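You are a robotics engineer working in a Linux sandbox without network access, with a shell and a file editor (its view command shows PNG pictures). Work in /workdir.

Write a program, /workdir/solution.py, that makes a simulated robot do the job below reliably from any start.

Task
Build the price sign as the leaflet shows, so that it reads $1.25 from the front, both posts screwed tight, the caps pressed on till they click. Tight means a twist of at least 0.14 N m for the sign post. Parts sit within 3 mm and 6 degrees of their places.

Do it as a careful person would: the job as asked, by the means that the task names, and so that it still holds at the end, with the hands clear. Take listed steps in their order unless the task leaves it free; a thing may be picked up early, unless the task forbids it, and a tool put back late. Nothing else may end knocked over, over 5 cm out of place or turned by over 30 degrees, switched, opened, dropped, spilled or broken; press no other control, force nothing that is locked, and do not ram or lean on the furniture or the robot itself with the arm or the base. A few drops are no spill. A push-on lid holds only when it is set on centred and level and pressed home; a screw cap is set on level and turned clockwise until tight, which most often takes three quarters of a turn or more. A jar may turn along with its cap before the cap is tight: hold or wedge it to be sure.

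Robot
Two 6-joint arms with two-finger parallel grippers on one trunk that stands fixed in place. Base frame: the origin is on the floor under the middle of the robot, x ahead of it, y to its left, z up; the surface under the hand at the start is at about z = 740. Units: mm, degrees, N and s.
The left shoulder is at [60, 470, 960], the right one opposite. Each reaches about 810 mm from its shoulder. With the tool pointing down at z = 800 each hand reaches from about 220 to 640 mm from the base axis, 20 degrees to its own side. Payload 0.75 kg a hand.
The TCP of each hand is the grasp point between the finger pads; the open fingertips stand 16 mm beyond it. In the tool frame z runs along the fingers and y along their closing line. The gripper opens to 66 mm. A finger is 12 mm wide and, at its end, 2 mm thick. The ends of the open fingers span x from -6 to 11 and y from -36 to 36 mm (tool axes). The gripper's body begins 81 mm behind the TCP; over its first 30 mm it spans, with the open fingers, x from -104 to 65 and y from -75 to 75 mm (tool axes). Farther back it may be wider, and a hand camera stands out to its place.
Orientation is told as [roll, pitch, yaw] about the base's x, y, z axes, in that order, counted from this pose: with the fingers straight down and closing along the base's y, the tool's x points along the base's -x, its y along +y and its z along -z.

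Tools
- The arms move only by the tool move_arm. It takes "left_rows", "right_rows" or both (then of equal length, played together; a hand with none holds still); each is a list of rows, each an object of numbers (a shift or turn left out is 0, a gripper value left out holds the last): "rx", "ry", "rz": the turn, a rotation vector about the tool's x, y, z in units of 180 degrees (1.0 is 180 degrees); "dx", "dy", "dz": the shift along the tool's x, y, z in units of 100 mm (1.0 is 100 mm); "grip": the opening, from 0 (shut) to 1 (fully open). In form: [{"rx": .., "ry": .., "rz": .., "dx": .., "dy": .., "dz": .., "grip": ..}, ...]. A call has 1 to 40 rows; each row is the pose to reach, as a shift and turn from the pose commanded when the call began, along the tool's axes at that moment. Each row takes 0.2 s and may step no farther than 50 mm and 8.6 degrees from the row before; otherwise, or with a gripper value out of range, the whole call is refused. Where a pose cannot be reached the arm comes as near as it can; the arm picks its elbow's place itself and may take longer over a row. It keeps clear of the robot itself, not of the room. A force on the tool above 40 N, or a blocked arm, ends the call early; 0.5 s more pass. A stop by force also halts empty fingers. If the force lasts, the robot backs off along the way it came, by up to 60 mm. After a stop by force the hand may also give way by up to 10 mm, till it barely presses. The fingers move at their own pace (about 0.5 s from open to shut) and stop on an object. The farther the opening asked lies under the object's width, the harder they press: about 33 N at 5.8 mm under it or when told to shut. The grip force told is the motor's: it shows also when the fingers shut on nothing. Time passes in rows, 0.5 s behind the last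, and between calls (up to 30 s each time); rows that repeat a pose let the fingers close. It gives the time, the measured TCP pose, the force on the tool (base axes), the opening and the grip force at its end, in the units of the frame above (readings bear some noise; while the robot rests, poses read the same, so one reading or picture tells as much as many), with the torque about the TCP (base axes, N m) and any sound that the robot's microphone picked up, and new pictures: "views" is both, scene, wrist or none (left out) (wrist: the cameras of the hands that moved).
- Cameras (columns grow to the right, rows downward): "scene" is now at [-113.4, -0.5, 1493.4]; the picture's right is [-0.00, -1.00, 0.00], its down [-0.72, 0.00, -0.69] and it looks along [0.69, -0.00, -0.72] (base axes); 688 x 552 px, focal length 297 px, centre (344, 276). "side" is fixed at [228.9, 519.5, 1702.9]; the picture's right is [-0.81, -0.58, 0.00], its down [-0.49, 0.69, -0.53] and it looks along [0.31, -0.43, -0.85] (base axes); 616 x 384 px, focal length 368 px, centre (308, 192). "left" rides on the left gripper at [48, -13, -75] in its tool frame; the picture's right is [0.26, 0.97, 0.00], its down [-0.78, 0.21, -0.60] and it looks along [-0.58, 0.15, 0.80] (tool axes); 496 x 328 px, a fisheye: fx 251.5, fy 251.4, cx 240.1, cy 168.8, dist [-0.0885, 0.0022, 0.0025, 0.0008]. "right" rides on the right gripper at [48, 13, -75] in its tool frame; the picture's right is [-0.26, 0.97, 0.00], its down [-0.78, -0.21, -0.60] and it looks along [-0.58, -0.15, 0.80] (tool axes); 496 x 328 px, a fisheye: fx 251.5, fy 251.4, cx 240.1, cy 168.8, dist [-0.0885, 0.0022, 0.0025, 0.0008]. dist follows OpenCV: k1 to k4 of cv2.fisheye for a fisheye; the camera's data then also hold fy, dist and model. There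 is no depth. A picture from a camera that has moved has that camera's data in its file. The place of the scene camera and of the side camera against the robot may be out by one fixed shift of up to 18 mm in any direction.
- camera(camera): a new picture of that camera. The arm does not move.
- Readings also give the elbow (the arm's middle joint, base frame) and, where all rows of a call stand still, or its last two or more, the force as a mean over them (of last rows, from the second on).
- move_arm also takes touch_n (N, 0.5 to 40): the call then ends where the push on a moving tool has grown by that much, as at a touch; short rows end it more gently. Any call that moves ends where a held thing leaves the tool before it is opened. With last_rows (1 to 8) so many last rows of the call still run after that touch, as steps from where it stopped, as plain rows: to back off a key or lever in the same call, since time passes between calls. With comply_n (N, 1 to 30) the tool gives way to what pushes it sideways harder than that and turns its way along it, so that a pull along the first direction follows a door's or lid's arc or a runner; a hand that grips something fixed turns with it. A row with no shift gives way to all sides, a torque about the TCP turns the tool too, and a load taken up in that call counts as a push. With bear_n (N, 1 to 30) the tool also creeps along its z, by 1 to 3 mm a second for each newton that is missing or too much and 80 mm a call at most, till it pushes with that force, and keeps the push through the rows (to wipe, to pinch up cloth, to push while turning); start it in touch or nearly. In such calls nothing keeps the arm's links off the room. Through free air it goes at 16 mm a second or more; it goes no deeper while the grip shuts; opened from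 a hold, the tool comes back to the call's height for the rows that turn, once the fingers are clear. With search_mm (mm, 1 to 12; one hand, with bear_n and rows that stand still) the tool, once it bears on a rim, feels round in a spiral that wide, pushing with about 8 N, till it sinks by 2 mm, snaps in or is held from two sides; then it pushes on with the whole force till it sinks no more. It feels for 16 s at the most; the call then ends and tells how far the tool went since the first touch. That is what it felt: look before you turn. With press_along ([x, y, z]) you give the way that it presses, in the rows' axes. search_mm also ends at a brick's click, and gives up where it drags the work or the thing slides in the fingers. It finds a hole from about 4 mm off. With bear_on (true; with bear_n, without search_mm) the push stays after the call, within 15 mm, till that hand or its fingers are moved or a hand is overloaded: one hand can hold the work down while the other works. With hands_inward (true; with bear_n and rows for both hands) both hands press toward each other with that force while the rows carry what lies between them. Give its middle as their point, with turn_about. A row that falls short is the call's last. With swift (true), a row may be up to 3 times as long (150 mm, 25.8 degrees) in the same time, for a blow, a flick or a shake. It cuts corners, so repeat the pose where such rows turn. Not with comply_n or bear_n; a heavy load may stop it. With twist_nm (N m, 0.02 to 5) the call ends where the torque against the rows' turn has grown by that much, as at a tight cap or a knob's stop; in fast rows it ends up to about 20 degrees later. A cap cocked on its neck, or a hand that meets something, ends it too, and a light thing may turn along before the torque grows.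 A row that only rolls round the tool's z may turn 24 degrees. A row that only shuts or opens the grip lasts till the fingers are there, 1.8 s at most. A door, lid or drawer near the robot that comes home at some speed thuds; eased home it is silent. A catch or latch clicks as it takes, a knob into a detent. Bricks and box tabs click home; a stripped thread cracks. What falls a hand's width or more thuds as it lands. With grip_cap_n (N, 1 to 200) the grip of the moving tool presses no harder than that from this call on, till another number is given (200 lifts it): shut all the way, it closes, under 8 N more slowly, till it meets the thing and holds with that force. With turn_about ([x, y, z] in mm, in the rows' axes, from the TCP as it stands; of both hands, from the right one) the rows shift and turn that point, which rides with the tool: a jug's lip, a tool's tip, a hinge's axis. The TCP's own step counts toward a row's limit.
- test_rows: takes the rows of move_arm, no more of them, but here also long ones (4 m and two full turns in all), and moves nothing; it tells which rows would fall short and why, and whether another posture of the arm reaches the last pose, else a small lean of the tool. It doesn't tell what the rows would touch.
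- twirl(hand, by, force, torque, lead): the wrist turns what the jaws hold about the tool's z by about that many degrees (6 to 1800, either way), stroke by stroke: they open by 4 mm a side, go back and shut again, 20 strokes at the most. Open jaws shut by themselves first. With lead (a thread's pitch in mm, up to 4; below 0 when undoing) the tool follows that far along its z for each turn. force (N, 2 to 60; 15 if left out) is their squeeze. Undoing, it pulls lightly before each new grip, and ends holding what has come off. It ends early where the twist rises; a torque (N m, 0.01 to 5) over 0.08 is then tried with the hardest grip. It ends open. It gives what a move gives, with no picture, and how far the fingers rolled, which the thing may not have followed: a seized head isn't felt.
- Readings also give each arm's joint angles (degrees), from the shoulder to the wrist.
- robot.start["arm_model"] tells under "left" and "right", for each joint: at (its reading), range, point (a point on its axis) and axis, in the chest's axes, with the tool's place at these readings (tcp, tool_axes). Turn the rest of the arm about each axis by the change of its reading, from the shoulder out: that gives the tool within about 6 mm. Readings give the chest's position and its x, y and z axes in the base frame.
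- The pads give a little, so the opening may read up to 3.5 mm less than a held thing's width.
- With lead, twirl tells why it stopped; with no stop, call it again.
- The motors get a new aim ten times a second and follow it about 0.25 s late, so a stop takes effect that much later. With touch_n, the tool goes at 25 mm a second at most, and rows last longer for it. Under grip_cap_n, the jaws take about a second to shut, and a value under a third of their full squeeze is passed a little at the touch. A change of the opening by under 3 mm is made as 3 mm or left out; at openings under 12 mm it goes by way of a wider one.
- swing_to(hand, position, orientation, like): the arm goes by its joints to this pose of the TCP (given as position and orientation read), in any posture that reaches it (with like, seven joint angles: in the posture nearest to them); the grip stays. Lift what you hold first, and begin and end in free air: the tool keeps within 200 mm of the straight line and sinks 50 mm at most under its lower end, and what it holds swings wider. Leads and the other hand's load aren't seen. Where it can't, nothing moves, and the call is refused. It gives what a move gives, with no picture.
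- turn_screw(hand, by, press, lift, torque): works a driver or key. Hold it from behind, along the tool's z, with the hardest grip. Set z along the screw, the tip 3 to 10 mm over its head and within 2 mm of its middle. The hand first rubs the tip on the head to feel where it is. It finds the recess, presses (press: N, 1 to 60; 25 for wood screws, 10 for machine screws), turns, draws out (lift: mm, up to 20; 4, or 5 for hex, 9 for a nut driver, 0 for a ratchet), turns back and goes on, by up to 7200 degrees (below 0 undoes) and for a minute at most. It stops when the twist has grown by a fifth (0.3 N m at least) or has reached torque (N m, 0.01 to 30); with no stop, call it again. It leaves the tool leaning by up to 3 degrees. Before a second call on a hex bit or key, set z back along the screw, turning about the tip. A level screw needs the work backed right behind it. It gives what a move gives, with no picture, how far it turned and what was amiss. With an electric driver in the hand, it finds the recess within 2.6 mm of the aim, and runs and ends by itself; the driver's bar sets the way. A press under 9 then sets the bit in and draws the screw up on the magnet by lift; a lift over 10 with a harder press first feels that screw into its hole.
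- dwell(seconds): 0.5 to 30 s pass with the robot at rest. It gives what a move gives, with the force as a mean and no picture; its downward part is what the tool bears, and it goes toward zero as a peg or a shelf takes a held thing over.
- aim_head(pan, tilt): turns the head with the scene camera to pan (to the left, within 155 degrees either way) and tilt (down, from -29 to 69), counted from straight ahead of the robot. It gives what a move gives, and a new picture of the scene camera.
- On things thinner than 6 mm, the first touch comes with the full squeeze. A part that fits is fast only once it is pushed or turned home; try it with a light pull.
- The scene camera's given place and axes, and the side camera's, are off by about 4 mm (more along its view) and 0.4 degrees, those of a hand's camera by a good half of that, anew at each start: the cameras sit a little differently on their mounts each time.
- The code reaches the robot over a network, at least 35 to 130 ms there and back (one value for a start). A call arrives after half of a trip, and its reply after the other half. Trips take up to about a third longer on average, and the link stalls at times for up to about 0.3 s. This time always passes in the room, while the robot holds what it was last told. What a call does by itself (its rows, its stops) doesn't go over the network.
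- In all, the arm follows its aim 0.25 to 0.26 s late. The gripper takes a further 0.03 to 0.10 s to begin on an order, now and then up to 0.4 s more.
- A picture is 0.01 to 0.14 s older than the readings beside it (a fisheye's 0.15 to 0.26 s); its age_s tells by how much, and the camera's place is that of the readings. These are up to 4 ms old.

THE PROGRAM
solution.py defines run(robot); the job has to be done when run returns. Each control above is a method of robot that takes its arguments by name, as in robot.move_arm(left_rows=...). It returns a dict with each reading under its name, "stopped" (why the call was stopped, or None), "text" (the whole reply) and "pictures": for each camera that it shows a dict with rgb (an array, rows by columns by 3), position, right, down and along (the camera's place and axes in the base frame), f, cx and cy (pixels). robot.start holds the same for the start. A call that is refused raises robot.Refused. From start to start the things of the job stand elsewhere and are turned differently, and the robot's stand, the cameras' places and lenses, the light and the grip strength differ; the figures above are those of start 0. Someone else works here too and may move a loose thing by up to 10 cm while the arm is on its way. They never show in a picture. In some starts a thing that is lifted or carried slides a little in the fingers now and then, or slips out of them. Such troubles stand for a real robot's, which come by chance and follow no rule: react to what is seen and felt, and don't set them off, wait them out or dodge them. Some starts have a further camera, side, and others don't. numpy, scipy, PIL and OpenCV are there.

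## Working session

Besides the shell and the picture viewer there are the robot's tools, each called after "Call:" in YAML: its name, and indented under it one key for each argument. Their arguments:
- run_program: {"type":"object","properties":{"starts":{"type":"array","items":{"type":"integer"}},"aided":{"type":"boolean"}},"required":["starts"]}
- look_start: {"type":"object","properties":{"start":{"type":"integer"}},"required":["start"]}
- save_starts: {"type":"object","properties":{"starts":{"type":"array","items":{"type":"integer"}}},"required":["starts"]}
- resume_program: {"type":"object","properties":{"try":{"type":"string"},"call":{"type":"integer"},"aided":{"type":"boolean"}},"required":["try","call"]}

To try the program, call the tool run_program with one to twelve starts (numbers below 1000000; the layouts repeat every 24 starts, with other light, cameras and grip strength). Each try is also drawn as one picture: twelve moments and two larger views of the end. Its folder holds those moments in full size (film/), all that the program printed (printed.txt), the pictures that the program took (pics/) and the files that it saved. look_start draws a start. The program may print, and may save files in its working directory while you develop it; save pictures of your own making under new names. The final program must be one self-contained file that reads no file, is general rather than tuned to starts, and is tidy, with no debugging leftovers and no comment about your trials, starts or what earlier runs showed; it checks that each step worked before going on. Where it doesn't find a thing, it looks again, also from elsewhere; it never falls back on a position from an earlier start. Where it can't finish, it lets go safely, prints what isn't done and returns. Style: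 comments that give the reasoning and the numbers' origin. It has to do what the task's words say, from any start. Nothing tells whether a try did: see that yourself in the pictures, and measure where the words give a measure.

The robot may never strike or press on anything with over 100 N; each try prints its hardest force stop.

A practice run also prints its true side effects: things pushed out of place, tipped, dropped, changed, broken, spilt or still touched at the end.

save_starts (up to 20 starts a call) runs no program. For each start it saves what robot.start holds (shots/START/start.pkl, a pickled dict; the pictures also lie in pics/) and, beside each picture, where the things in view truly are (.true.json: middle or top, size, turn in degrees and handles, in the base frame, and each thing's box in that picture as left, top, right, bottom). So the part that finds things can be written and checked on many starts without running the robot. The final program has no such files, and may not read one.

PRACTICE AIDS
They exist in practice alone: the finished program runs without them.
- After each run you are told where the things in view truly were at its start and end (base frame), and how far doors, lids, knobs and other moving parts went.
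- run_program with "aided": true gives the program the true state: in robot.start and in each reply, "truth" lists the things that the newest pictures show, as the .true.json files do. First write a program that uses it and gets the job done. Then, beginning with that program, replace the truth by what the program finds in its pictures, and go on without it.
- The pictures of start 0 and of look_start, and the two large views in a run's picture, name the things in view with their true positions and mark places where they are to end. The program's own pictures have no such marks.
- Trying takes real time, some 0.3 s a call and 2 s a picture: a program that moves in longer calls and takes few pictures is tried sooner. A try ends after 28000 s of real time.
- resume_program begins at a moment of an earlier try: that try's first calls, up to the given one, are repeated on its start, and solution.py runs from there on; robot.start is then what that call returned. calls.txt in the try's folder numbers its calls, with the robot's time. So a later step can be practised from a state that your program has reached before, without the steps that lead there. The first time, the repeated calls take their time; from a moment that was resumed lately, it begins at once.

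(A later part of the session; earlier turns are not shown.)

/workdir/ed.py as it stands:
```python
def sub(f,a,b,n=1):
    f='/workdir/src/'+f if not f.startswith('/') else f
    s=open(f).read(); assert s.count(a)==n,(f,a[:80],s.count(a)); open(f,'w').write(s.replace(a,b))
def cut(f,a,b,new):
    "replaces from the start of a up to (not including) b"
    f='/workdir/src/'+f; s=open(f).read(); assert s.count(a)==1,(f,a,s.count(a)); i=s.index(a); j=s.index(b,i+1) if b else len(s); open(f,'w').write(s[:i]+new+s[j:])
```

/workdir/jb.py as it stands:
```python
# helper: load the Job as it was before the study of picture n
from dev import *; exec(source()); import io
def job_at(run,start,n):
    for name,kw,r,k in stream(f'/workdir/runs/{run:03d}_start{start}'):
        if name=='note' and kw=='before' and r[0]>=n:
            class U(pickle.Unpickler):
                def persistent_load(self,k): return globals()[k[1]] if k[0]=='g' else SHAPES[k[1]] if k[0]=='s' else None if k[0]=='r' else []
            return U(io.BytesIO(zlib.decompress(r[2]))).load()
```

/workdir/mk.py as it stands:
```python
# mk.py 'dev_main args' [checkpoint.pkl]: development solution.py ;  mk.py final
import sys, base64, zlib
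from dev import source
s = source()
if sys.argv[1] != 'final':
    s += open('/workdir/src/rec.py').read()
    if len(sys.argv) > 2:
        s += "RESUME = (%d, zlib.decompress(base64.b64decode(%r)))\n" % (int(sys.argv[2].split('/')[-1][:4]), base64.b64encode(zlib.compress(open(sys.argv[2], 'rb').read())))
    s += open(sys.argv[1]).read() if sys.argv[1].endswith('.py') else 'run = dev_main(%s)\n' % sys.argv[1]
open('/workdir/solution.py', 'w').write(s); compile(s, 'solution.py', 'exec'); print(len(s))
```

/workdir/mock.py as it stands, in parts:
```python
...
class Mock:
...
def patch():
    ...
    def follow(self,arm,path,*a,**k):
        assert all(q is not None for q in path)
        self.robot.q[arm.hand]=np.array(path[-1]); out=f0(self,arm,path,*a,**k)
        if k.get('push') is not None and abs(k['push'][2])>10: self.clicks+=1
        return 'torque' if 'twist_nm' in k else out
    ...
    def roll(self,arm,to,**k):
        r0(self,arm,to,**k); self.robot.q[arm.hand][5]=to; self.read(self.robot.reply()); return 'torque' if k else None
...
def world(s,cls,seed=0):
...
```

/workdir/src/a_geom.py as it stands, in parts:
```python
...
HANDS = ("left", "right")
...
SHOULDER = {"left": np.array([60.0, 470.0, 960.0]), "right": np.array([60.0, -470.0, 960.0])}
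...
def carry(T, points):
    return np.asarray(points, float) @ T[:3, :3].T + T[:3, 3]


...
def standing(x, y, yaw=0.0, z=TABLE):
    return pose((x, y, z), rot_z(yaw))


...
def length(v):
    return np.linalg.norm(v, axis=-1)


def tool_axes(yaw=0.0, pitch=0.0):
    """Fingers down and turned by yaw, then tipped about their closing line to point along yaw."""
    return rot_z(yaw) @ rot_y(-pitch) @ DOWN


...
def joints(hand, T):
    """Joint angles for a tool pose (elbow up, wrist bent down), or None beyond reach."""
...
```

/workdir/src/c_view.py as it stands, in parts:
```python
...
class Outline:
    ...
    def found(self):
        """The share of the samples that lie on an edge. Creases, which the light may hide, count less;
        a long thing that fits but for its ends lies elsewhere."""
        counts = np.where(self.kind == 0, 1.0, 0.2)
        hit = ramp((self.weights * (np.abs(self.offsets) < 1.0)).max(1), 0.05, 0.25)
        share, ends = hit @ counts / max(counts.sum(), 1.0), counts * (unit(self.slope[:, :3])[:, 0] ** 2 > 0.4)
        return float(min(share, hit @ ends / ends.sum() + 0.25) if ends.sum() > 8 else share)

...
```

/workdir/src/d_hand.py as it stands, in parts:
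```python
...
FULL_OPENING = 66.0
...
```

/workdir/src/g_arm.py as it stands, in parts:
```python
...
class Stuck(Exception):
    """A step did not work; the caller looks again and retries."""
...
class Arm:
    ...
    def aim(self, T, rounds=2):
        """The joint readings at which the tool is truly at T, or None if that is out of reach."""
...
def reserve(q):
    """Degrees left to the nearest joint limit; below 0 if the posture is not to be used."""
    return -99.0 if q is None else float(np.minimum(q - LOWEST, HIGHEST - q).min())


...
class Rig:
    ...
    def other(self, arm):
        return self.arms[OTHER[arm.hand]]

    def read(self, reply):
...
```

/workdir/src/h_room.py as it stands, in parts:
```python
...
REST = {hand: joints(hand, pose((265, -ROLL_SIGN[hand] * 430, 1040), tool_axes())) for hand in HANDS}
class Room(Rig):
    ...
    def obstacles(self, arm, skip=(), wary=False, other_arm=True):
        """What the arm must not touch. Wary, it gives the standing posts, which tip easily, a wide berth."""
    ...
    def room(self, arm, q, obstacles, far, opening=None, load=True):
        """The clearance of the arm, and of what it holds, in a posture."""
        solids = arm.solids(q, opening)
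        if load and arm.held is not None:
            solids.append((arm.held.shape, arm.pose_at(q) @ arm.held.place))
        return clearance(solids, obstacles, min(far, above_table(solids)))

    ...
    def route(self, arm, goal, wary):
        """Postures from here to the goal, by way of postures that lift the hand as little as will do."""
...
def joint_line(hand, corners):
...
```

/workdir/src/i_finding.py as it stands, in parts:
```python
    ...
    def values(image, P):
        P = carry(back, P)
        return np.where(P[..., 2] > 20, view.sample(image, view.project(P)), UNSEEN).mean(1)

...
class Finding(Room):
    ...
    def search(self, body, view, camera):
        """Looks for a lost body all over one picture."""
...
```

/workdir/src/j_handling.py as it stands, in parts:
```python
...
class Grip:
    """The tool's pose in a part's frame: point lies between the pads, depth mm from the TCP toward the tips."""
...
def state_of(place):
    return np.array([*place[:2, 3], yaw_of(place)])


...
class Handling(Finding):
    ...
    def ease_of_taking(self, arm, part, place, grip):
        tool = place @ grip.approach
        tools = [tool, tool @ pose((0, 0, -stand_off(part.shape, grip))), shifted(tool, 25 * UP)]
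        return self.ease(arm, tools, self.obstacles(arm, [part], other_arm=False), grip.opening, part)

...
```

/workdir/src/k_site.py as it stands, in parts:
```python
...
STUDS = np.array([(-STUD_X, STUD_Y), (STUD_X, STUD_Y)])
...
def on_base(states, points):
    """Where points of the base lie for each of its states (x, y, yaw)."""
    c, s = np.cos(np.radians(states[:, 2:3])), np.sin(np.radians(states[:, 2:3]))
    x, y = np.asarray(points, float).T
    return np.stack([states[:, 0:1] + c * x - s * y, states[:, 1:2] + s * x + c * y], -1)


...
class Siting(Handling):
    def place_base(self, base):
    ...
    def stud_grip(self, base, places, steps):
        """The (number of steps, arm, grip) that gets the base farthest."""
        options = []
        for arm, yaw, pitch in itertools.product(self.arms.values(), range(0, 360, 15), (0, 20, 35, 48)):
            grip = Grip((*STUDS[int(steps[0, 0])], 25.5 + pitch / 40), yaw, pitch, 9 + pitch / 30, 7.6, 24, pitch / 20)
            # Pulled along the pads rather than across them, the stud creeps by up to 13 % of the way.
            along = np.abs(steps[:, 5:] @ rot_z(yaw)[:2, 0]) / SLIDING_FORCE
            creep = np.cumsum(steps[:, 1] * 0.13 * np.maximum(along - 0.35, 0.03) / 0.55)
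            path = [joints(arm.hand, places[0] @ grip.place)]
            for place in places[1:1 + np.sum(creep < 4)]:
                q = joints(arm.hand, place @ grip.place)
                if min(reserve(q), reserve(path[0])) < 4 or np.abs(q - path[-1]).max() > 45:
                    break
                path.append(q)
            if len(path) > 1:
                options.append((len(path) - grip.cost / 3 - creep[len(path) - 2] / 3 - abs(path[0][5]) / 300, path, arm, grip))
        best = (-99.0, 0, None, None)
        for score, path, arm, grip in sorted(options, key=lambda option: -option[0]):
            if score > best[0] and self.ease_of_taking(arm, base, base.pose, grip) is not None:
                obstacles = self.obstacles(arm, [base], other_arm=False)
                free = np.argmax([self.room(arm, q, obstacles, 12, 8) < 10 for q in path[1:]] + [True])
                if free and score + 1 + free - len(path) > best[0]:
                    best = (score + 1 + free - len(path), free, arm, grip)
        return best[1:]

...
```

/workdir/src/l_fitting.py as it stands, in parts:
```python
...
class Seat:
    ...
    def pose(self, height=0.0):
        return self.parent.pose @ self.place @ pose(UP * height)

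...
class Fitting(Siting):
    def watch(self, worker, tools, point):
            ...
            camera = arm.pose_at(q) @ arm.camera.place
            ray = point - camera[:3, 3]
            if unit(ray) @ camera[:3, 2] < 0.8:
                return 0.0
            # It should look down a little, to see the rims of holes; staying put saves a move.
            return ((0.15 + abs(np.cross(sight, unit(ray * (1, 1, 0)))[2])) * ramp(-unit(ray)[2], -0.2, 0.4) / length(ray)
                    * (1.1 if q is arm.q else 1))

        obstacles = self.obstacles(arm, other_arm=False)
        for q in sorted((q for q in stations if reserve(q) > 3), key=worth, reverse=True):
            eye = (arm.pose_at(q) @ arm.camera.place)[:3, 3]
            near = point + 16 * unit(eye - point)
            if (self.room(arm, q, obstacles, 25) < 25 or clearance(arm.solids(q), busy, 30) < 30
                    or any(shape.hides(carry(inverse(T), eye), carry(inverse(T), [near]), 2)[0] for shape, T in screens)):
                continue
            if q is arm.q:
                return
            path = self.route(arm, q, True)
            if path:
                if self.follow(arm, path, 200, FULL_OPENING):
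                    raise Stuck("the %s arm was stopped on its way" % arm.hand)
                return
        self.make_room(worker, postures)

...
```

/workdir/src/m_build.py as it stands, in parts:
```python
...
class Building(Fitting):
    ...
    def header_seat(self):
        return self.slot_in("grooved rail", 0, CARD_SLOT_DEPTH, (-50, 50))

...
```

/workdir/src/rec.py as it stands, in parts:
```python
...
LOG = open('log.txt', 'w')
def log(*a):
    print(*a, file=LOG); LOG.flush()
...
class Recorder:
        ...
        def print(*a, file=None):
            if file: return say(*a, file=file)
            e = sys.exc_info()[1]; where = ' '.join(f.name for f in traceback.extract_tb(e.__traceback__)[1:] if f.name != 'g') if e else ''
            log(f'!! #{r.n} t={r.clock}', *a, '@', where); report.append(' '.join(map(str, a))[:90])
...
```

```bash
cd /workdir && cat > t79.py <<'EOF'
exec(open('jb.py').read()); import re,time
start=int(sys.argv[1]); kind=sys.argv[2]
L=open(f'runs/020_start{start}/log.txt').read().split('\n')
i=next((i for i,l in enumerate(L) if l.startswith(' >enter') and kind in l),None)
j=max(k for k in range(i) if L[k].startswith(' <watch')); n=int(re.search(r'#(\d+)',L[j])[1])
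R=job_at(20,start,n); w=next(a for a in R.arms.values() if a.held); o=R.other(w)
print('o.q',o.q,o.pose[:3,3],'w',w.q,w.pose[:3,3],'base',state_of(R.base.pose))
seat=R.header_seat(); p=carry(seat.pose(seat.entry),(0,0,0))
ob=R.obstacles(o,wary=True); print('room now',R.room(o,o.q,ob,60))
for yaw in (45,60,75,90):
    q=o.aim(pose(p,tool_axes(yaw,50))@pose((0,0,-160)),1); print(yaw,q,reserve(q),R.room(o,q,ob,60))
    if q is None: continue
    for wary in (True,False):
        t=time.time(); print('  ',wary,R.route(o,q,wary) is not None,time.time()-t)
    print([round(R.room(o,x,ob,60)) for x in joint_line(o.hand,[o.q,q])])
    print([round(R.room(o,x,R.obstacles(o,other_arm=False),60)) for x in joint_line(o.hand,[o.q,q])])
t=time.time(); print('rest',R.route(o,REST[o.hand],True) is not None,R.route(o,REST[o.hand],False) is not None,time.time()-t)
EOF
OMP_NUM_THREADS=1 python t79.py 63 "header card"
```

```text
o.q [103.28  47.66  53.83 -66.    82.45 105.27] [111.22 112.71 972.68] w [  64.95    2.12  106.99  -39.49   52.75 -112.85] [ 326.08  117.74 1004.57] base [352.75 102.81 -19.43]
room now 60
45 [ 76.19  13.33  99.88 -51.39  30.15  72.04] 12.145283940317437 17.251005575188103
   True False 4.131022691726685
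   False False 7.703327417373657
[60, 60, 60, 58, 54, 51, 49, 46, 44, 41, 38, 34, 31, 29, 28, 26, 24, 20, 17, 15, 15, 14, 11, 8, 6, 7, 7, 8, 8, 9, 10, 9, 8, 12, 15, 16, 17, 16, 18, 16, 19, 20, 19, 16, 16, 15, 15, 14, 14, 16, 16, 15, 17, 17]
[60, 60, 60, 60, 60, 60, 60, 60, 60, 60, 60, 60, 60, 60, 60, 60, 60, 60, 60, 60, 60, 60, 60, 60, 60, 60, 60, 60, 60, 60, 60, 60, 51, 51, 52, 52, 60, 60, 60, 60, 60, 60, 60, 60, 60, 60, 60, 60, 60, 60, 60, 60, 60, 60]
60 [ 66.15   9.52 105.26 -17.42  15.54  24.61] -2.4619873701437314 37.66486162372366
   True False 3.5059025287628174
   False True 0.5768706798553467
[60, 60, 60, 60, 56, 53, 50, 49, 46, 44, 41, 38, 35, 33, 30, 27, 24, 22, 19, 18, 16, 15, 14, 14, 13, 11, 8, 6, 4, 4, 3, 2, 1, 0, -1, -2, -2, -2, -3, -3, -6, -6, -7, -7, -9, -9, -9, -11, -10, -9, -7, -6, -4, -3, -1, 1, 3, 5, 7, 7, 10, 13, 17, 20, 24, 27, 30, 33, 36, 37, 38]
[60, 60, 60, 60, 60, 60, 60, 60, 60, 60, 60, 60, 60, 60, 60, 60, 60, 60, 60, 60, 60, 60, 60, 60, 58, 57, 55, 54, 52, 50, 48, 46, 45, 43, 43, 44, 45, 45, 46, 47, 47, 48, 49, 50, 52, 52, 53, 54, 56, 57, 58, 60, 60, 60, 60, 60, 60, 60, 60, 60, 60, 60, 60, 60, 60, 60, 60, 60, 60, 60, 60]
75 [ 55.5   11.12 102.98  38.74  22.89 -45.36] 4.894220836571794 55.38510355601852
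   True False 3.4624485969543457
   False True 0.5174520015716553
[60, 60, 60, 59, 57, 53, 50, 48, 46, 43, 41, 37, 34, 31, 27, 23, 18, 16, 13, 10, 6, 3, 1, -1, -4, -6, -6, -7, -10, -12, -11, -11, -11, -10, -10, -9, -8, -8, -7, -6, -7, -10, -12, -14, -15, -15, -14, -15, -17, -17, -18, -18, -16, -19, -20, -18, -16, -19, -19, -17, -19, -17, -15, -14, -12, -9, -5, -1, 3, 6, 10, 14, 19, 23, 26, 29, 33, 36, 40, 43, 47, 51, 52, 54, 55]
[60, 60, 60, 60, 60, 60, 60, 60, 60, 60, 60, 60, 60, 60, 60, 60, 60, 60, 60, 60, 60, 60, 60, 59, 58, 57, 56, 56, 55, 55, 54, 54, 54, 54, 54, 54, 54, 55, 55, 55, 56, 57, 57, 58, 59, 60, 60, 60, 60, 60, 60, 60, 60, 60, 60, 60, 60, 60, 60, 60, 60, 60, 60, 60, 60, 60, 60, 60, 60, 60, 60, 60, 60, 60, 60, 60, 60, 60, 60, 60, 60, 60, 60, 60, 60]
90 [ 46.95  17.76  93.18  49.85  41.32 -68.81] 23.320437337170397 60
   True False 3.3033864498138428
   False True 0.5270171165466309
[60, 60, 60, 58, 54, 50, 47, 43, 41, 36, 30, 26, 22, 17, 12, 7, 3, -2, -7, -9, -11, -11, -12, -13, -15, -16, -16, -15, -14, -13, -13, -13, -12, -12, -10, -9, -5, -5, -5, -6, -5, -5, -8, -9, -10, -12, -12, -12, -12, -11, -14, -14, -14, -15, -14, -11, -11, -10, -9, -6, -4, -1, 2, 2, 6, 9, 12, 17, 19, 23, 28, 34, 37, 40, 46, 51, 54, 57, 60, 60, 60, 60, 60]
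[60, 60, 60, 60, 60, 60, 60, 60, 60, 60, 60, 60, 60, 60, 60, 60, 59, 57, 55, 53, 52, 50, 49, 48, 46, 46, 45, 44, 43, 43, 43, 43, 43, 43, 43, 44, 44, 45, 46, 47, 48, 49, 51, 52, 54, 55, 57, 58, 60, 60, 60, 60, 60, 60, 60, 60, 60, 60, 60, 60, 60, 60, 60, 60, 60, 60, 60, 60, 60, 60, 60, 60, 60, 60, 60, 60, 60, 60, 60, 60, 60, 60, 60]
rest False True 4.0684590339660645
```

```bash
cd /workdir && cat > /tmp/e4.py <<'EOF'
from ed import sub, cut
sub('l_fitting.py','''        obstacles = self.obstacles(arm, other_arm=False)
        for q in sorted((q for q in stations''','''        obstacles, blocked = self.obstacles(arm, other_arm=False), 0
        for q in sorted((q for q in stations''')
sub('l_fitting.py','''            path = self.route(arm, q, True)
            if path:
                if self.follow(arm, path, 200, FULL_OPENING):
                    raise Stuck("the %s arm was stopped on its way" % arm.hand)
                return
''','''            # If the working arm bars the way to one station after another, it is passed more closely.
            path = blocked < 8 and self.route(arm, q, blocked < 3)
            if path:
                if self.follow(arm, path, 200 if blocked < 3 else 100, FULL_OPENING):
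                    raise Stuck("the %s arm was stopped on its way" % arm.hand)
                return
            blocked += 1
''')
EOF
python /tmp/e4.py; export OMP_NUM_THREADS=1; (python t78.py 62 63  > /tmp/o1.txt 2>&1 & python t78.py 68 70 > /tmp/o2.txt 2>&1; wait); cat /tmp/o1.txt /tmp/o2.txt; cat mock.py | head -80
```

```text
62 header card ('stay', array([  30., -191.,  113.])) own [-81. -12. 120.] 0.2s
62 foot card ('move', array([ 107., -247.,   94.])) own [ 45. -29. 124.] 10.2s
63 header card ('move', array([  89., -144.,   54.])) own [-39.   8. 172.] 11.3s
63 foot card ('move', array([ 146., -235.,   90.])) own [ 50. -28. 126.] 34.0s
68 header card ('move', array([101., -96., 112.])) own [-38.   8. 166.] 18.2s
68 foot card ('move', array([ 199., -188.,   91.])) own [-45. -50. 114.] 8.1s
70 header card ('stay', array([ 107., -146.,  111.])) own [-81. -11. 120.] 9.3s
70 foot card ('move', array([ 207., -181.,   92.])) own [-44. -51. 118.] 0.5s
# offline kinematic mock: python mock.py 'code using R' layouts...
from dev import *; exec(source()); from lay import things; import traceback
KINDS = {'sign base': 'base', 'sign post': 'post', 'post cap': 'cap', 'tile rail': 'tile rail', 'grooved rail': 'grooved rail'}
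class Mock:
    class Refused(Exception): pass
    def __init__(s):
        s.cmd={h:forward(h,REST[h]+sag(h,REST[h])) for h in HANDS}; s.q={h:REST[h].copy() for h in HANDS}; s.w={h:66. for h in HANDS}; s.clock=0; s.n=0; s.strain={h:0 for h in HANDS}; s.start=s.reply()
    def reply(s):
        r=dict(clock=s.clock,stopped=None,text='',pictures={})
        for h in HANDS:
            T=forward(h,s.q[h]); r[h+'_position']=T[:3,3]; r[h+'_orientation']=Rotation.from_matrix(T[:3,:3]@DOWN).as_euler('xyz',degrees=True); r[h+'_joint angles']=np.insert(s.q[h],2,0); r[h+'_grip_width']=s.w[h]; r[h+'_contact_force']=np.zeros(3); r[h+'_torque']=UP*.3
        return r
    def move_arm(s,**k):
        s.n+=1
        for h in HANDS:
            rows=k.get(h+'_rows')
            if rows:
                assert len(rows)<=40; prev=pose(); s.clock+=.2*len(rows)+.6
                for w in rows:
                    T=nudge(np.array([w[k] for k in("dx","dy","dz","rx","ry","rz")])*sigmas(100.,180.)); g=gap(prev,T); prev=T
                    assert length(g[:3])<=50 and (length(g[3:])<=8.6 or length(g[:5])<.01 and abs(g[5])<=24),g
                    if 'grip' in w: s.w[h]=w['grip']*66
                s.cmd[h]=s.cmd[h]@T
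        return s.reply()
    def dwell(s,seconds): s.n+=1; s.clock+=seconds+.4; return s.reply()
def patch():
    f0=Rig.follow
    def follow(self,arm,path,*a,**k):
        assert all(q is not None for q in path)
        self.robot.q[arm.hand]=np.array(path[-1]); out=f0(self,arm,path,*a,**k)
        if k.get('push') is not None and abs(k['push'][2])>10: self.clicks+=1
        return 'torque' if 'twist_nm' in k else out
    Rig.follow=follow
    def look(self,*arms):
        self.call('dwell',seconds=.5)
        for b in self.all('post'):
            if b.parent is self.base: b.place=b.place.copy(); b.place[2,3]=POST_SEAT
        return {b:1. for b in self.bodies}
    Finding.look=look
    def clasp(self,arm,grip,what): self.grip(arm,grip.width); V and print('   %s takes %s yaw %d pitch %d at %s t=%d'%(arm.hand,what,grip.yaw,grip.pitch,grip.point,self.robot.clock)); LOG.append(what[:2]+what[-1]+':'+arm.hand[0]+str(grip.pitch)+('/%d'%gap(grip.place,grip.approach)[3].round() if 'card' in what else ''))
    Handling.clasp=clasp
    r0=Building.roll
    def roll(self,arm,to,**k):
        r0(self,arm,to,**k); self.robot.q[arm.hand][5]=to; self.read(self.robot.reply()); return 'torque' if k else None
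    Building.roll=roll
V=False; LOG=[]
def world(s,cls,seed=0):
    R=cls(Mock()); rng=np.random.default_rng(seed+s)
    for a in R.arms.values():
        a.command=R.robot.cmd[a.hand]
        if seed: a.errors[:]=rng.normal(size=len(ARM_SIGMAS))*ARM_SIGMAS; a.refresh()
    for t in things(s):
        x,y,_=t['centre']; n=t['name']
        if n in KINDS: R.add(KINDS[n],standing(x,y,t['yaw']),np.zeros(6))
        if n=='five tile':
            rack=R.add('rack',standing(588,y-78,-90),np.zeros(6))
            for (k,p),sign in zip(CONTENTS['rack'],'53$.271'): R.tiles[sign]=R.add(k,pose(p),np.zeros(6),rack)
        if n=='red header card':
            st=R.add('stand',standing(638,y,-90),np.zeros(6)); R.add('header card',pose((0,22,4.5)),np.zeros(6),st); R.add('foot card',pose((0,-22,4.5)),np.zeros(6),st)
    for b in R.bodies: b.checked=True
    R.base=R.all('base')[0]
    return R
if __name__=='__main__':
    patch(); V='-v' in sys.argv; cls=Job if 'Job' in globals() else Building; seed=int(next((a[2:] for a in sys.argv if a.startswith('-s')),0))
    for s in [int(a) for a in sys.argv[1:] if a[0]!='-'] or range(24):
        R=world(s,cls,seed); t=time.process_time(); LOG.clear(); err=''
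        try:
            for name,step in list(R.steps())[1:]: step()
            R.finish()
        except Stuck as e: err='STUCK '+name+': '+str(e)+' '+' '.join(f.name for f in traceback.extract_tb(e.__traceback__)[2:])
        print(s,'cpu %.0f'%(time.process_time()-t),'t=%d'%R.robot.clock,' '.join(LOG),err,flush=True)
```

```bash
cd /workdir && export OMP_NUM_THREADS=1; (python mock.py 3 17 > /tmp/o1.txt 2>&1 & python mock.py 8 -s3 > /tmp/o2.txt 2>&1; wait); cut -c1-400 /tmp/o1.txt /tmp/o2.txt; python mk.py 'limit=2000,tries=4'; cp -r src bak/src021
```

```text
3 cpu 63 t=886 std:r20 std:l0 std:l0 pot:l0 pot:l0 pot:l0 pot:l0 pot:l0 pot:l0 pot:l0 pot:l0 pot:l0 pot:l0 pot:l0 pot:l0 pot:l0 pot:l0 pot:l0 pot:l0 pot:l0 pot:l0 pot:l45 pot:l45 til:l15 grl:r0 tie:r32 tie:r32 poe:r32 tie:r38 tie:r38 grl:l15 cap:l0 cap:l0 hed:l30/-2 fod:l0/0 
17 cpu 68 t=885 std:l0 std:l0 pot:l0 pot:l0 pot:l0 pot:l0 pot:l0 pot:l0 pot:l0 pot:l0 pot:l0 pot:l0 pot:l0 pot:l0 pot:l0 pot:l0 pot:l0 pot:l0 pot:l0 pot:l0 pot:l45 pot:l45 til:r0 til:l0 grl:r0 tie:r38 tie:r32 poe:r32 tie:r38 tie:r32 grl:l15 cap:l0 cap:l0 hed:l30/-2 fod:l0/0 
8 cpu 51 t=429 std:r20 std:r20 std:r0 std:r48 std:r0 std:r0 std:r20 grl:r15 std:r20 std:r20 std:r35 std:r20 std:r48 std:r35 std:r35 std:r20 std:r35 std:r35 std:r35 std:r20 std:r48 STUCK bringing the base within reach: the base does not come to its working place place_base
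148179
```

```bash
cd /workdir && grep -n "def source" -A6 dev.py; cat > t80.py <<'EOF'
exec(open('mock.py').read().split("if __name__")[0])
patch(); s=int(sys.argv[1]); R=world(s,Job,int(sys.argv[2]))
p0=Siting.pull
def pull(self,b,st,sp):
    a=state_of(b.pose); o=p0(self,b,st,sp); print(a.round(),'plan',len(sp),sp[:,0].astype(int),'->',st[-1].round(),'got',state_of(b.pose).round(),o,LOG[-1:]); return o
Siting.pull=pull
try: R.place_base(R.base)
except Stuck as e: print(e)
EOF
OMP_NUM_THREADS=1 python t80.py 8 3 | cut -c1-200
```

```text
4:def source(upto='zz'):
5-    return ''.join(open(f).read() for f in sorted(glob.glob('/workdir/src/[a-z]_*.py')) if f.split('/')[-1] < upto)
6-def loadlog(d):
7-    return pickle.loads(zlib.decompress(open(d + '/log.pkz', 'rb').read()))
8-def draw(view, outlines, scale=2, gamma=0.7, crop=None):
9-    import cv2
10-    im = (255 * (view.rgb[..., ::-1] / 255) ** gamma).astype(np.uint8)
[476.  70. 166.] plan 35 [1 1 1 1 1 0 0 0 0 0 0 0 0 1 1 1 0 0 0 0 0 0 0 0 0 1 1 1 1 1 1 1 1 0 0] -> [348. 112. 324.] got [446.  51. 175.] True ['std:r20']
[446.  51. 175.] plan 37 [1 1 1 1 0 0 0 0 0 0 0 0 0 0 0 0 0 0 0 0 0 0 0 1 1 1 1 1 1 1 1 1 1 1 0 0 0] -> [355. 124. 334.] got [ 476.   18. -173.] True ['std:r20']
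[ 476.   18. -173.] plan 30 [0 0 0 0 0 0 0 0 0 0 0 0 0 0 0 0 0 0 0 0 1 1 1 1 1 1 1 1 0 0] -> [341. 105. -39.] got [ 476.   18. -173.] False ['std:r20']
[ 476.   18. -173.] plan 34 [1 1 1 0 0 0 0 0 0 0 0 0 0 0 1 1 0 0 0 0 0 0 0 0 1 1 1 1 1 1 1 1 0 0] -> [346. 110. -35.] got [ 419.   10. -173.] True ['std:r0']
[ 419.   10. -173.] plan 29 [0 0 0 0 0 1 1 0 0 0 0 0 0 0 0 0 0 1 1 1 1 1 1 1 1 1 0 0 0] -> [355. 114. -32.] got [ 391.   30. -165.] True ['std:r48']
[ 391.   30. -165.] plan 29 [0 0 0 0 0 0 1 1 0 0 0 0 0 0 0 0 1 1 1 1 1 1 1 1 1 1 0 0 0] -> [353. 120. -30.] got [ 391.   30. -165.] False ['std:r48']
[ 391.   30. -165.] plan 33 [1 1 1 1 0 0 0 0 0 0 0 0 0 0 0 0 0 0 0 0 0 1 1 1 1 1 1 1 1 1 0 0 0] -> [352. 115. -34.] got [ 453.   42. -161.] True ['std:r0']
[ 453.   42. -161.] plan 29 [0 0 0 0 0 0 0 0 0 0 0 0 0 0 0 0 0 1 1 1 1 1 1 1 1 1 0 0 0] -> [345. 113. -36.] got [ 453.   42. -161.] False ['std:r0']
[ 453.   42. -161.] plan 33 [1 1 1 0 0 0 0 0 0 0 0 0 0 0 0 0 0 0 0 0 0 0 1 1 1 1 1 1 1 1 1 0 0] -> [349. 113. -35.] got [ 475.   50. -161.] True ['std:r0']
[ 475.   50. -161.] plan 30 [1 1 0 0 0 0 0 0 0 0 0 0 0 0 0 0 0 0 0 1 1 1 1 1 1 1 1 0 0 0] -> [346. 111. -37.] got [ 506.   62. -160.] True ['std:r20']
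[ 506.   62. -160.] plan 30 [0 0 0 0 0 0 0 0 0 0 0 0 0 0 0 0 0 1 1 1 1 1 1 1 1 1 0 0 0 0] -> [344. 105. -37.] got [ 506.   62. -160.] False ['std:r20']
[ 506.   62. -160.] plan 31 [1 1 1 1 1 1 1 1 1 1 1 1 0 0 0 0 0 0 0 0 0 0 0 0 0 0 0 0 0 0 0] -> [347. 112. -37.] got [ 551.   20. -137.] True ['std:r20']
[ 551.   20. -137.] plan 27 [1 1 1 1 1 1 0 0 0 0 0 0 0 0 0 0 0 0 0 0 0 0 0 0 0 0 0] -> [345. 111. -36.] got [ 567.   19. -132.] True ['std:r20']
[ 567.   19. -132.] plan 26 [1 1 1 1 1 0 0 0 0 0 0 0 0 0 0 0 0 0 0 0 0 0 0 0 0 0] -> [345. 111. -36.] got [ 595.   21. -124.] True ['std:r35']
[ 595.   21. -124.] plan 22 [1 1 0 0 0 0 0 0 0 0 0 0 0 0 0 0 0 0 0 0 0 0] -> [343. 109. -36.] got [ 601.   22. -122.] True ['std:r20']
[ 601.   22. -122.] plan 19 [0 0 0 0 0 0 0 0 0 0 0 0 0 0 0 0 0 0 0] -> [343. 106. -39.] got [ 601.   22. -122.] False ['std:r20']
[ 601.   22. -122.] plan 24 [1 1 1 0 0 0 0 0 0 0 0 0 0 0 0 0 0 0 0 0 0 0 0 0] -> [345. 109. -37.] got [ 622.   58. -122.] True ['std:r48']
[ 622.   58. -122.] plan 21 [0 0 0 0 0 0 0 0 0 0 0 0 0 0 0 0 0 0 0 0 0] -> [344. 109. -37.] got [ 622.   58. -122.] False ['std:r48']
[ 622.   58. -122.] plan 42 [1 1 1 1 1 1 1 1 1 1 1 1 1 1 1 1 1 1 1 1 1 1 1 1 0 0 0 0 0 0 0 0 0 0 0 0 0 0 0 0 0 0] -> [358. 114. -30.] got [ 572.   86. -143.] True ['std:r35']
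[ 572.   86. -143.] plan 33 [1 1 1 1 1 1 1 1 1 1 1 1 1 1 0 0 0 0 0 0 0 0 0 0 0 0 0 0 0 0 0 0 1] -> [342. 104. -37.] got [ 549.   48. -138.] True ['std:r35']
[ 549.   48. -138.] plan 28 [1 1 1 1 1 1 1 1 1 1 0 0 0 0 0 0 0 0 0 0 0 0 0 0 0 0 0 0] -> [343. 108. -38.] got [ 556.  -28. -117.] True ['std:r20']
[ 556.  -28. -117.] plan 28 [1 1 1 1 1 1 1 1 0 0 0 0 0 0 0 0 0 0 0 0 0 0 0 0 0 0 0 0] -> [353. 109. -31.] got [ 598.   47. -113.] True ['std:r35']
[ 598.   47. -113.] plan 20 [1 0 0 0 0 0 0 0 0 0 0 0 0 0 0 0 0 0 0 0] -> [344. 107. -37.] got [ 596.   53. -115.] True ['std:r35']
[ 596.   53. -115.] plan 19 [0 0 0 0 0 0 0 0 0 0 0 0 0 0 0 0 0 0 0] -> [344. 107. -37.] got [ 596.   53. -115.] False ['std:r35']
[ 596.   53. -115.] plan 37 [1 1 1 1 1 1 1 1 1 0 0 0 0 1 1 1 1 1 1 1 1 1 1 1 0 0 0 0 0 0 0 0 0 0 0 0 0] -> [350. 106. -31.] got [ 556.   80. -133.] True ['std:r35']
[ 556.   80. -133.] plan 32 [1 1 1 0 0 0 0 0 0 0 0 1 1 1 1 1 1 1 1 1 0 0 0 0 0 0 0 0 0 0 0 0] -> [345. 111. -35.] got [ 516.   81. -144.] True ['std:r20']
[ 516.   81. -144.] plan 28 [0 0 0 0 0 0 0 1 1 1 1 1 1 1 1 1 0 0 0 0 0 0 0 0 0 0 0 0] -> [346. 105. -32.] got [ 516.   81. -144.] False ['std:r20']
[ 516.   81. -144.] plan 31 [1 1 1 1 0 0 1 1 1 1 1 1 1 1 1 1 0 0 0 0 0 0 0 0 0 0 0 0 0 0 0] -> [345. 109. -34.] got [ 460.   65. -152.] True ['std:r48']
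[ 460.   65. -152.] plan 27 [0 0 1 1 1 1 1 1 1 1 1 1 0 0 0 0 0 0 0 0 0 0 0 0 0 0 0] -> [347. 111. -36.] got [ 460.   65. -152.] False ['std:r48']
the base does not come to its working place
```

```bash
cd /workdir && cat > t81.py <<'EOF'
exec(open('mock.py').read().split("if __name__")[0])
patch(); s=int(sys.argv[1]); R=world(s,Job,int(sys.argv[2]))
for b in R.bodies:
    if b.parent is None: print(b.kind,state_of(b.pose).round())
for st in ([476,18,-173],[391,30,-165],[453,42,-161],[506,62,-160],[601,22,-122],[460,65,-152]):
    R.base.place=standing(*st); p=on_base(np.array([st],float),STUDS)[0][0]
    print(st,'stud',p.round(),[round(length(p-SHOULDER[h][:2])) for h in HANDS])
    for arm in R.arms.values():
      out=[]
      for pitch in (0,20,35,48):
        r=[];e=[]
        for yaw in range(0,360,15):
            grip=Grip((*STUDS[0],25.5+pitch/40),yaw,pitch,9+pitch/30,7.6,24,0)
            if reserve(joints(arm.hand,R.base.pose@grip.place))>=4:
                r.append(yaw)
                if R.ease_of_taking(arm,R.base,R.base.pose,grip) is not None: e.append(yaw)
        out.append((pitch,len(r),e))
      print('   ',arm.hand,out)
EOF
OMP_NUM_THREADS=1 python t81.py 8 3 | cut -c1-250
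```

```text
base [476.  70. 166.]
tile rail [ 377. -228. -104.]
rack [ 588. -240.  -90.]
grooved rail [456. -73.   0.]
stand [638. 320. -90.]
post [567. 294. 112.]
post [503. 254.  79.]
cap [374. 243.  81.]
cap [450. 463. 124.]
[476, 18, -173] stud [588.  24.] [691, 723]
    left [(0, 0, []), (20, 0, []), (35, 1, [135]), (48, 1, [105])]
    right [(0, 0, []), (20, 0, []), (35, 0, []), (48, 0, [])]
[391, 30, -165] stud [501.  52.] [608, 683]
    left [(0, 0, []), (20, 9, [60, 75, 90, 105, 120, 135, 150, 165, 180]), (35, 7, [60, 75, 90, 105, 150, 165, 180]), (48, 6, [60, 75, 90, 150, 165, 180])]
    right [(0, 0, []), (20, 0, []), (35, 3, [195, 210, 225]), (48, 2, [195, 240])]
[453, 42, -161] stud [561.  71.] [641, 738]
    left [(0, 0, []), (20, 5, [90, 105, 120, 135, 150]), (35, 7, [75, 90, 105, 120, 135, 150, 165]), (48, 4, [75, 90, 150, 165])]
    right [(0, 0, []), (20, 0, []), (35, 0, []), (48, 0, [])]
[506, 62, -160] stud [614.  93.] [670, 790]
    left [(0, 0, []), (20, 0, []), (35, 4, [105, 120, 135, 150]), (48, 4, [90, 105, 150, 165])]
    right [(0, 0, []), (20, 0, []), (35, 0, []), (48, 0, [])]
[601, 22, -122] stud [667. 113.] [704, 841]
    left [(0, 0, []), (20, 0, []), (35, 0, []), (48, 1, [])]
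    right [(0, 0, []), (20, 0, []), (35, 0, []), (48, 0, [])]
[460, 65, -152] stud [562. 111.] [618, 768]
    left [(0, 0, []), (20, 8, [60, 75, 90, 105, 120, 135, 150, 165]), (35, 7, [60, 75, 90, 135, 150, 165, 180]), (48, 5, [150, 165])]
    right [(0, 0, []), (20, 0, []), (35, 0, []), (48, 0, [])]
```

```bash
cd /workdir && cat > /tmp/e5.py <<'EOF'
from ed import sub, cut
sub('k_site.py','''path = [joints(arm.hand, places[0] @ grip.place)]''','''path = [arm.aim(places[0] @ grip.place, 1)]''')
sub('k_site.py','''q = joints(arm.hand, place @ grip.place)
                if min''','''q = arm.aim(place @ grip.place, 1)
                if min''')
EOF
python /tmp/e5.py; grep -n "joints(" src/[h-n]_*.py | cut -c1-170; OMP_NUM_THREADS=1 python t80.py 8 3 | cut -c1-200 | sed 's/\[[01 ]*\] ->/->/'
```

```text
src/h_room.py:12:REST = {hand: joints(hand, pose((265, -ROLL_SIGN[hand] * 430, 1040), tool_axes())) for hand in HANDS}
src/h_room.py:74:        self.make_room(arm, [q, joints(arm.hand, forward(arm.hand, q) @ pose((0, 0, onward)))])
src/h_room.py:194:        lifted = (joints(hand, shifted(T, by * (UP + share * inward))) for share in (0, 0.25, 0.5))
src/j_handling.py:124:                ease -= abs(joints(arm.hand, tool @ pose((0, 0, -3)))[5]) / 200 if part.kind in ROUND else 0
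src/j_handling.py:137:                    roll = joints(hand, place @ grip.approach @ pose((0, 0, -6)))
src/k_site.py:186:        self.make_room(arm, [joints(arm.hand, place @ grip.place) for place in places[:count + 1]])
[476.  70. 166.] plan 35 -> [348. 112. 324.] got [ 406.   15. -172.] True ['std:l0']
[ 406.   15. -172.] plan 37 -> [349. 112. -32.] got [ 430.   97. -143.] True ['std:l20']
[ 430.   97. -143.] plan 28 -> [344. 106. -36.] got [ 310.   90. -114.] True ['std:l0']
[ 310.   90. -114.] plan 20 -> [344. 107. -36.] got [256. 124. -91.] True ['std:l0']
[256. 124. -91.] plan 14 -> [349. 123. -29.] got [388. 128. -40.] True ['std:l0']
[388. 128. -40.] plan 3 -> [349. 123. -29.] got [349. 123. -29.] True ['std:l0']
```

```bash
cd /workdir && cat > /tmp/e6.py <<'EOF'
from ed import sub, cut
sub('j_handling.py','''abs(joints(arm.hand, tool @ pose((0, 0, -3)))[5]) / 200''','''abs(arm.aim(tool, 1)[5]) / 200''')
sub('j_handling.py','''                    roll = joints(hand, place @ grip.approach @ pose((0, 0, -6)))
                    found.append((ease - grip.cost - (0 if roll is None else abs(roll[5]) / 150), self.arms[hand], grip))
''','''                    roll = self.arms[hand].aim(place @ grip.approach, 1)[5]
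                    found.append((ease - grip.cost - abs(roll) / 150, self.arms[hand], grip))
''')
EOF
python /tmp/e6.py; export OMP_NUM_THREADS=1; (python mock.py 8 -s3 > /tmp/o1.txt 2>&1 & python mock.py 1 -s4 > /tmp/o2.txt 2>&1; wait); cut -c1-400 /tmp/o1.txt /tmp/o2.txt | sed 's/pot:l0 //g'; python mk.py 'limit=2000,tries=4'; rm -r bak/src021; cp -r src bak/src021
```

```text
8 cpu 87 t=995 std:l0 std:l20 std:l0 std:l0 std:l0 std:l0 pot:l45 pot:l45 til:r0 til:l15 grl:r15 tie:r38 tie:r32 poe:r32 tie:r38 tie:r32 grl:l15 cap:l0 cap:l0 hed:l-30/4 fod:l0/0 
1 cpu 106 t=917 std:l35 std:l20 std:l0 pot:l45 pot:l45 til:r0 til:l0 grl:r0 tie:r38 tie:r32 poe:r32 tie:r38 tie:r32 grl:l15 cap:l0 cap:l0 hed:l-30/2 fod:l0/0 
148108
```

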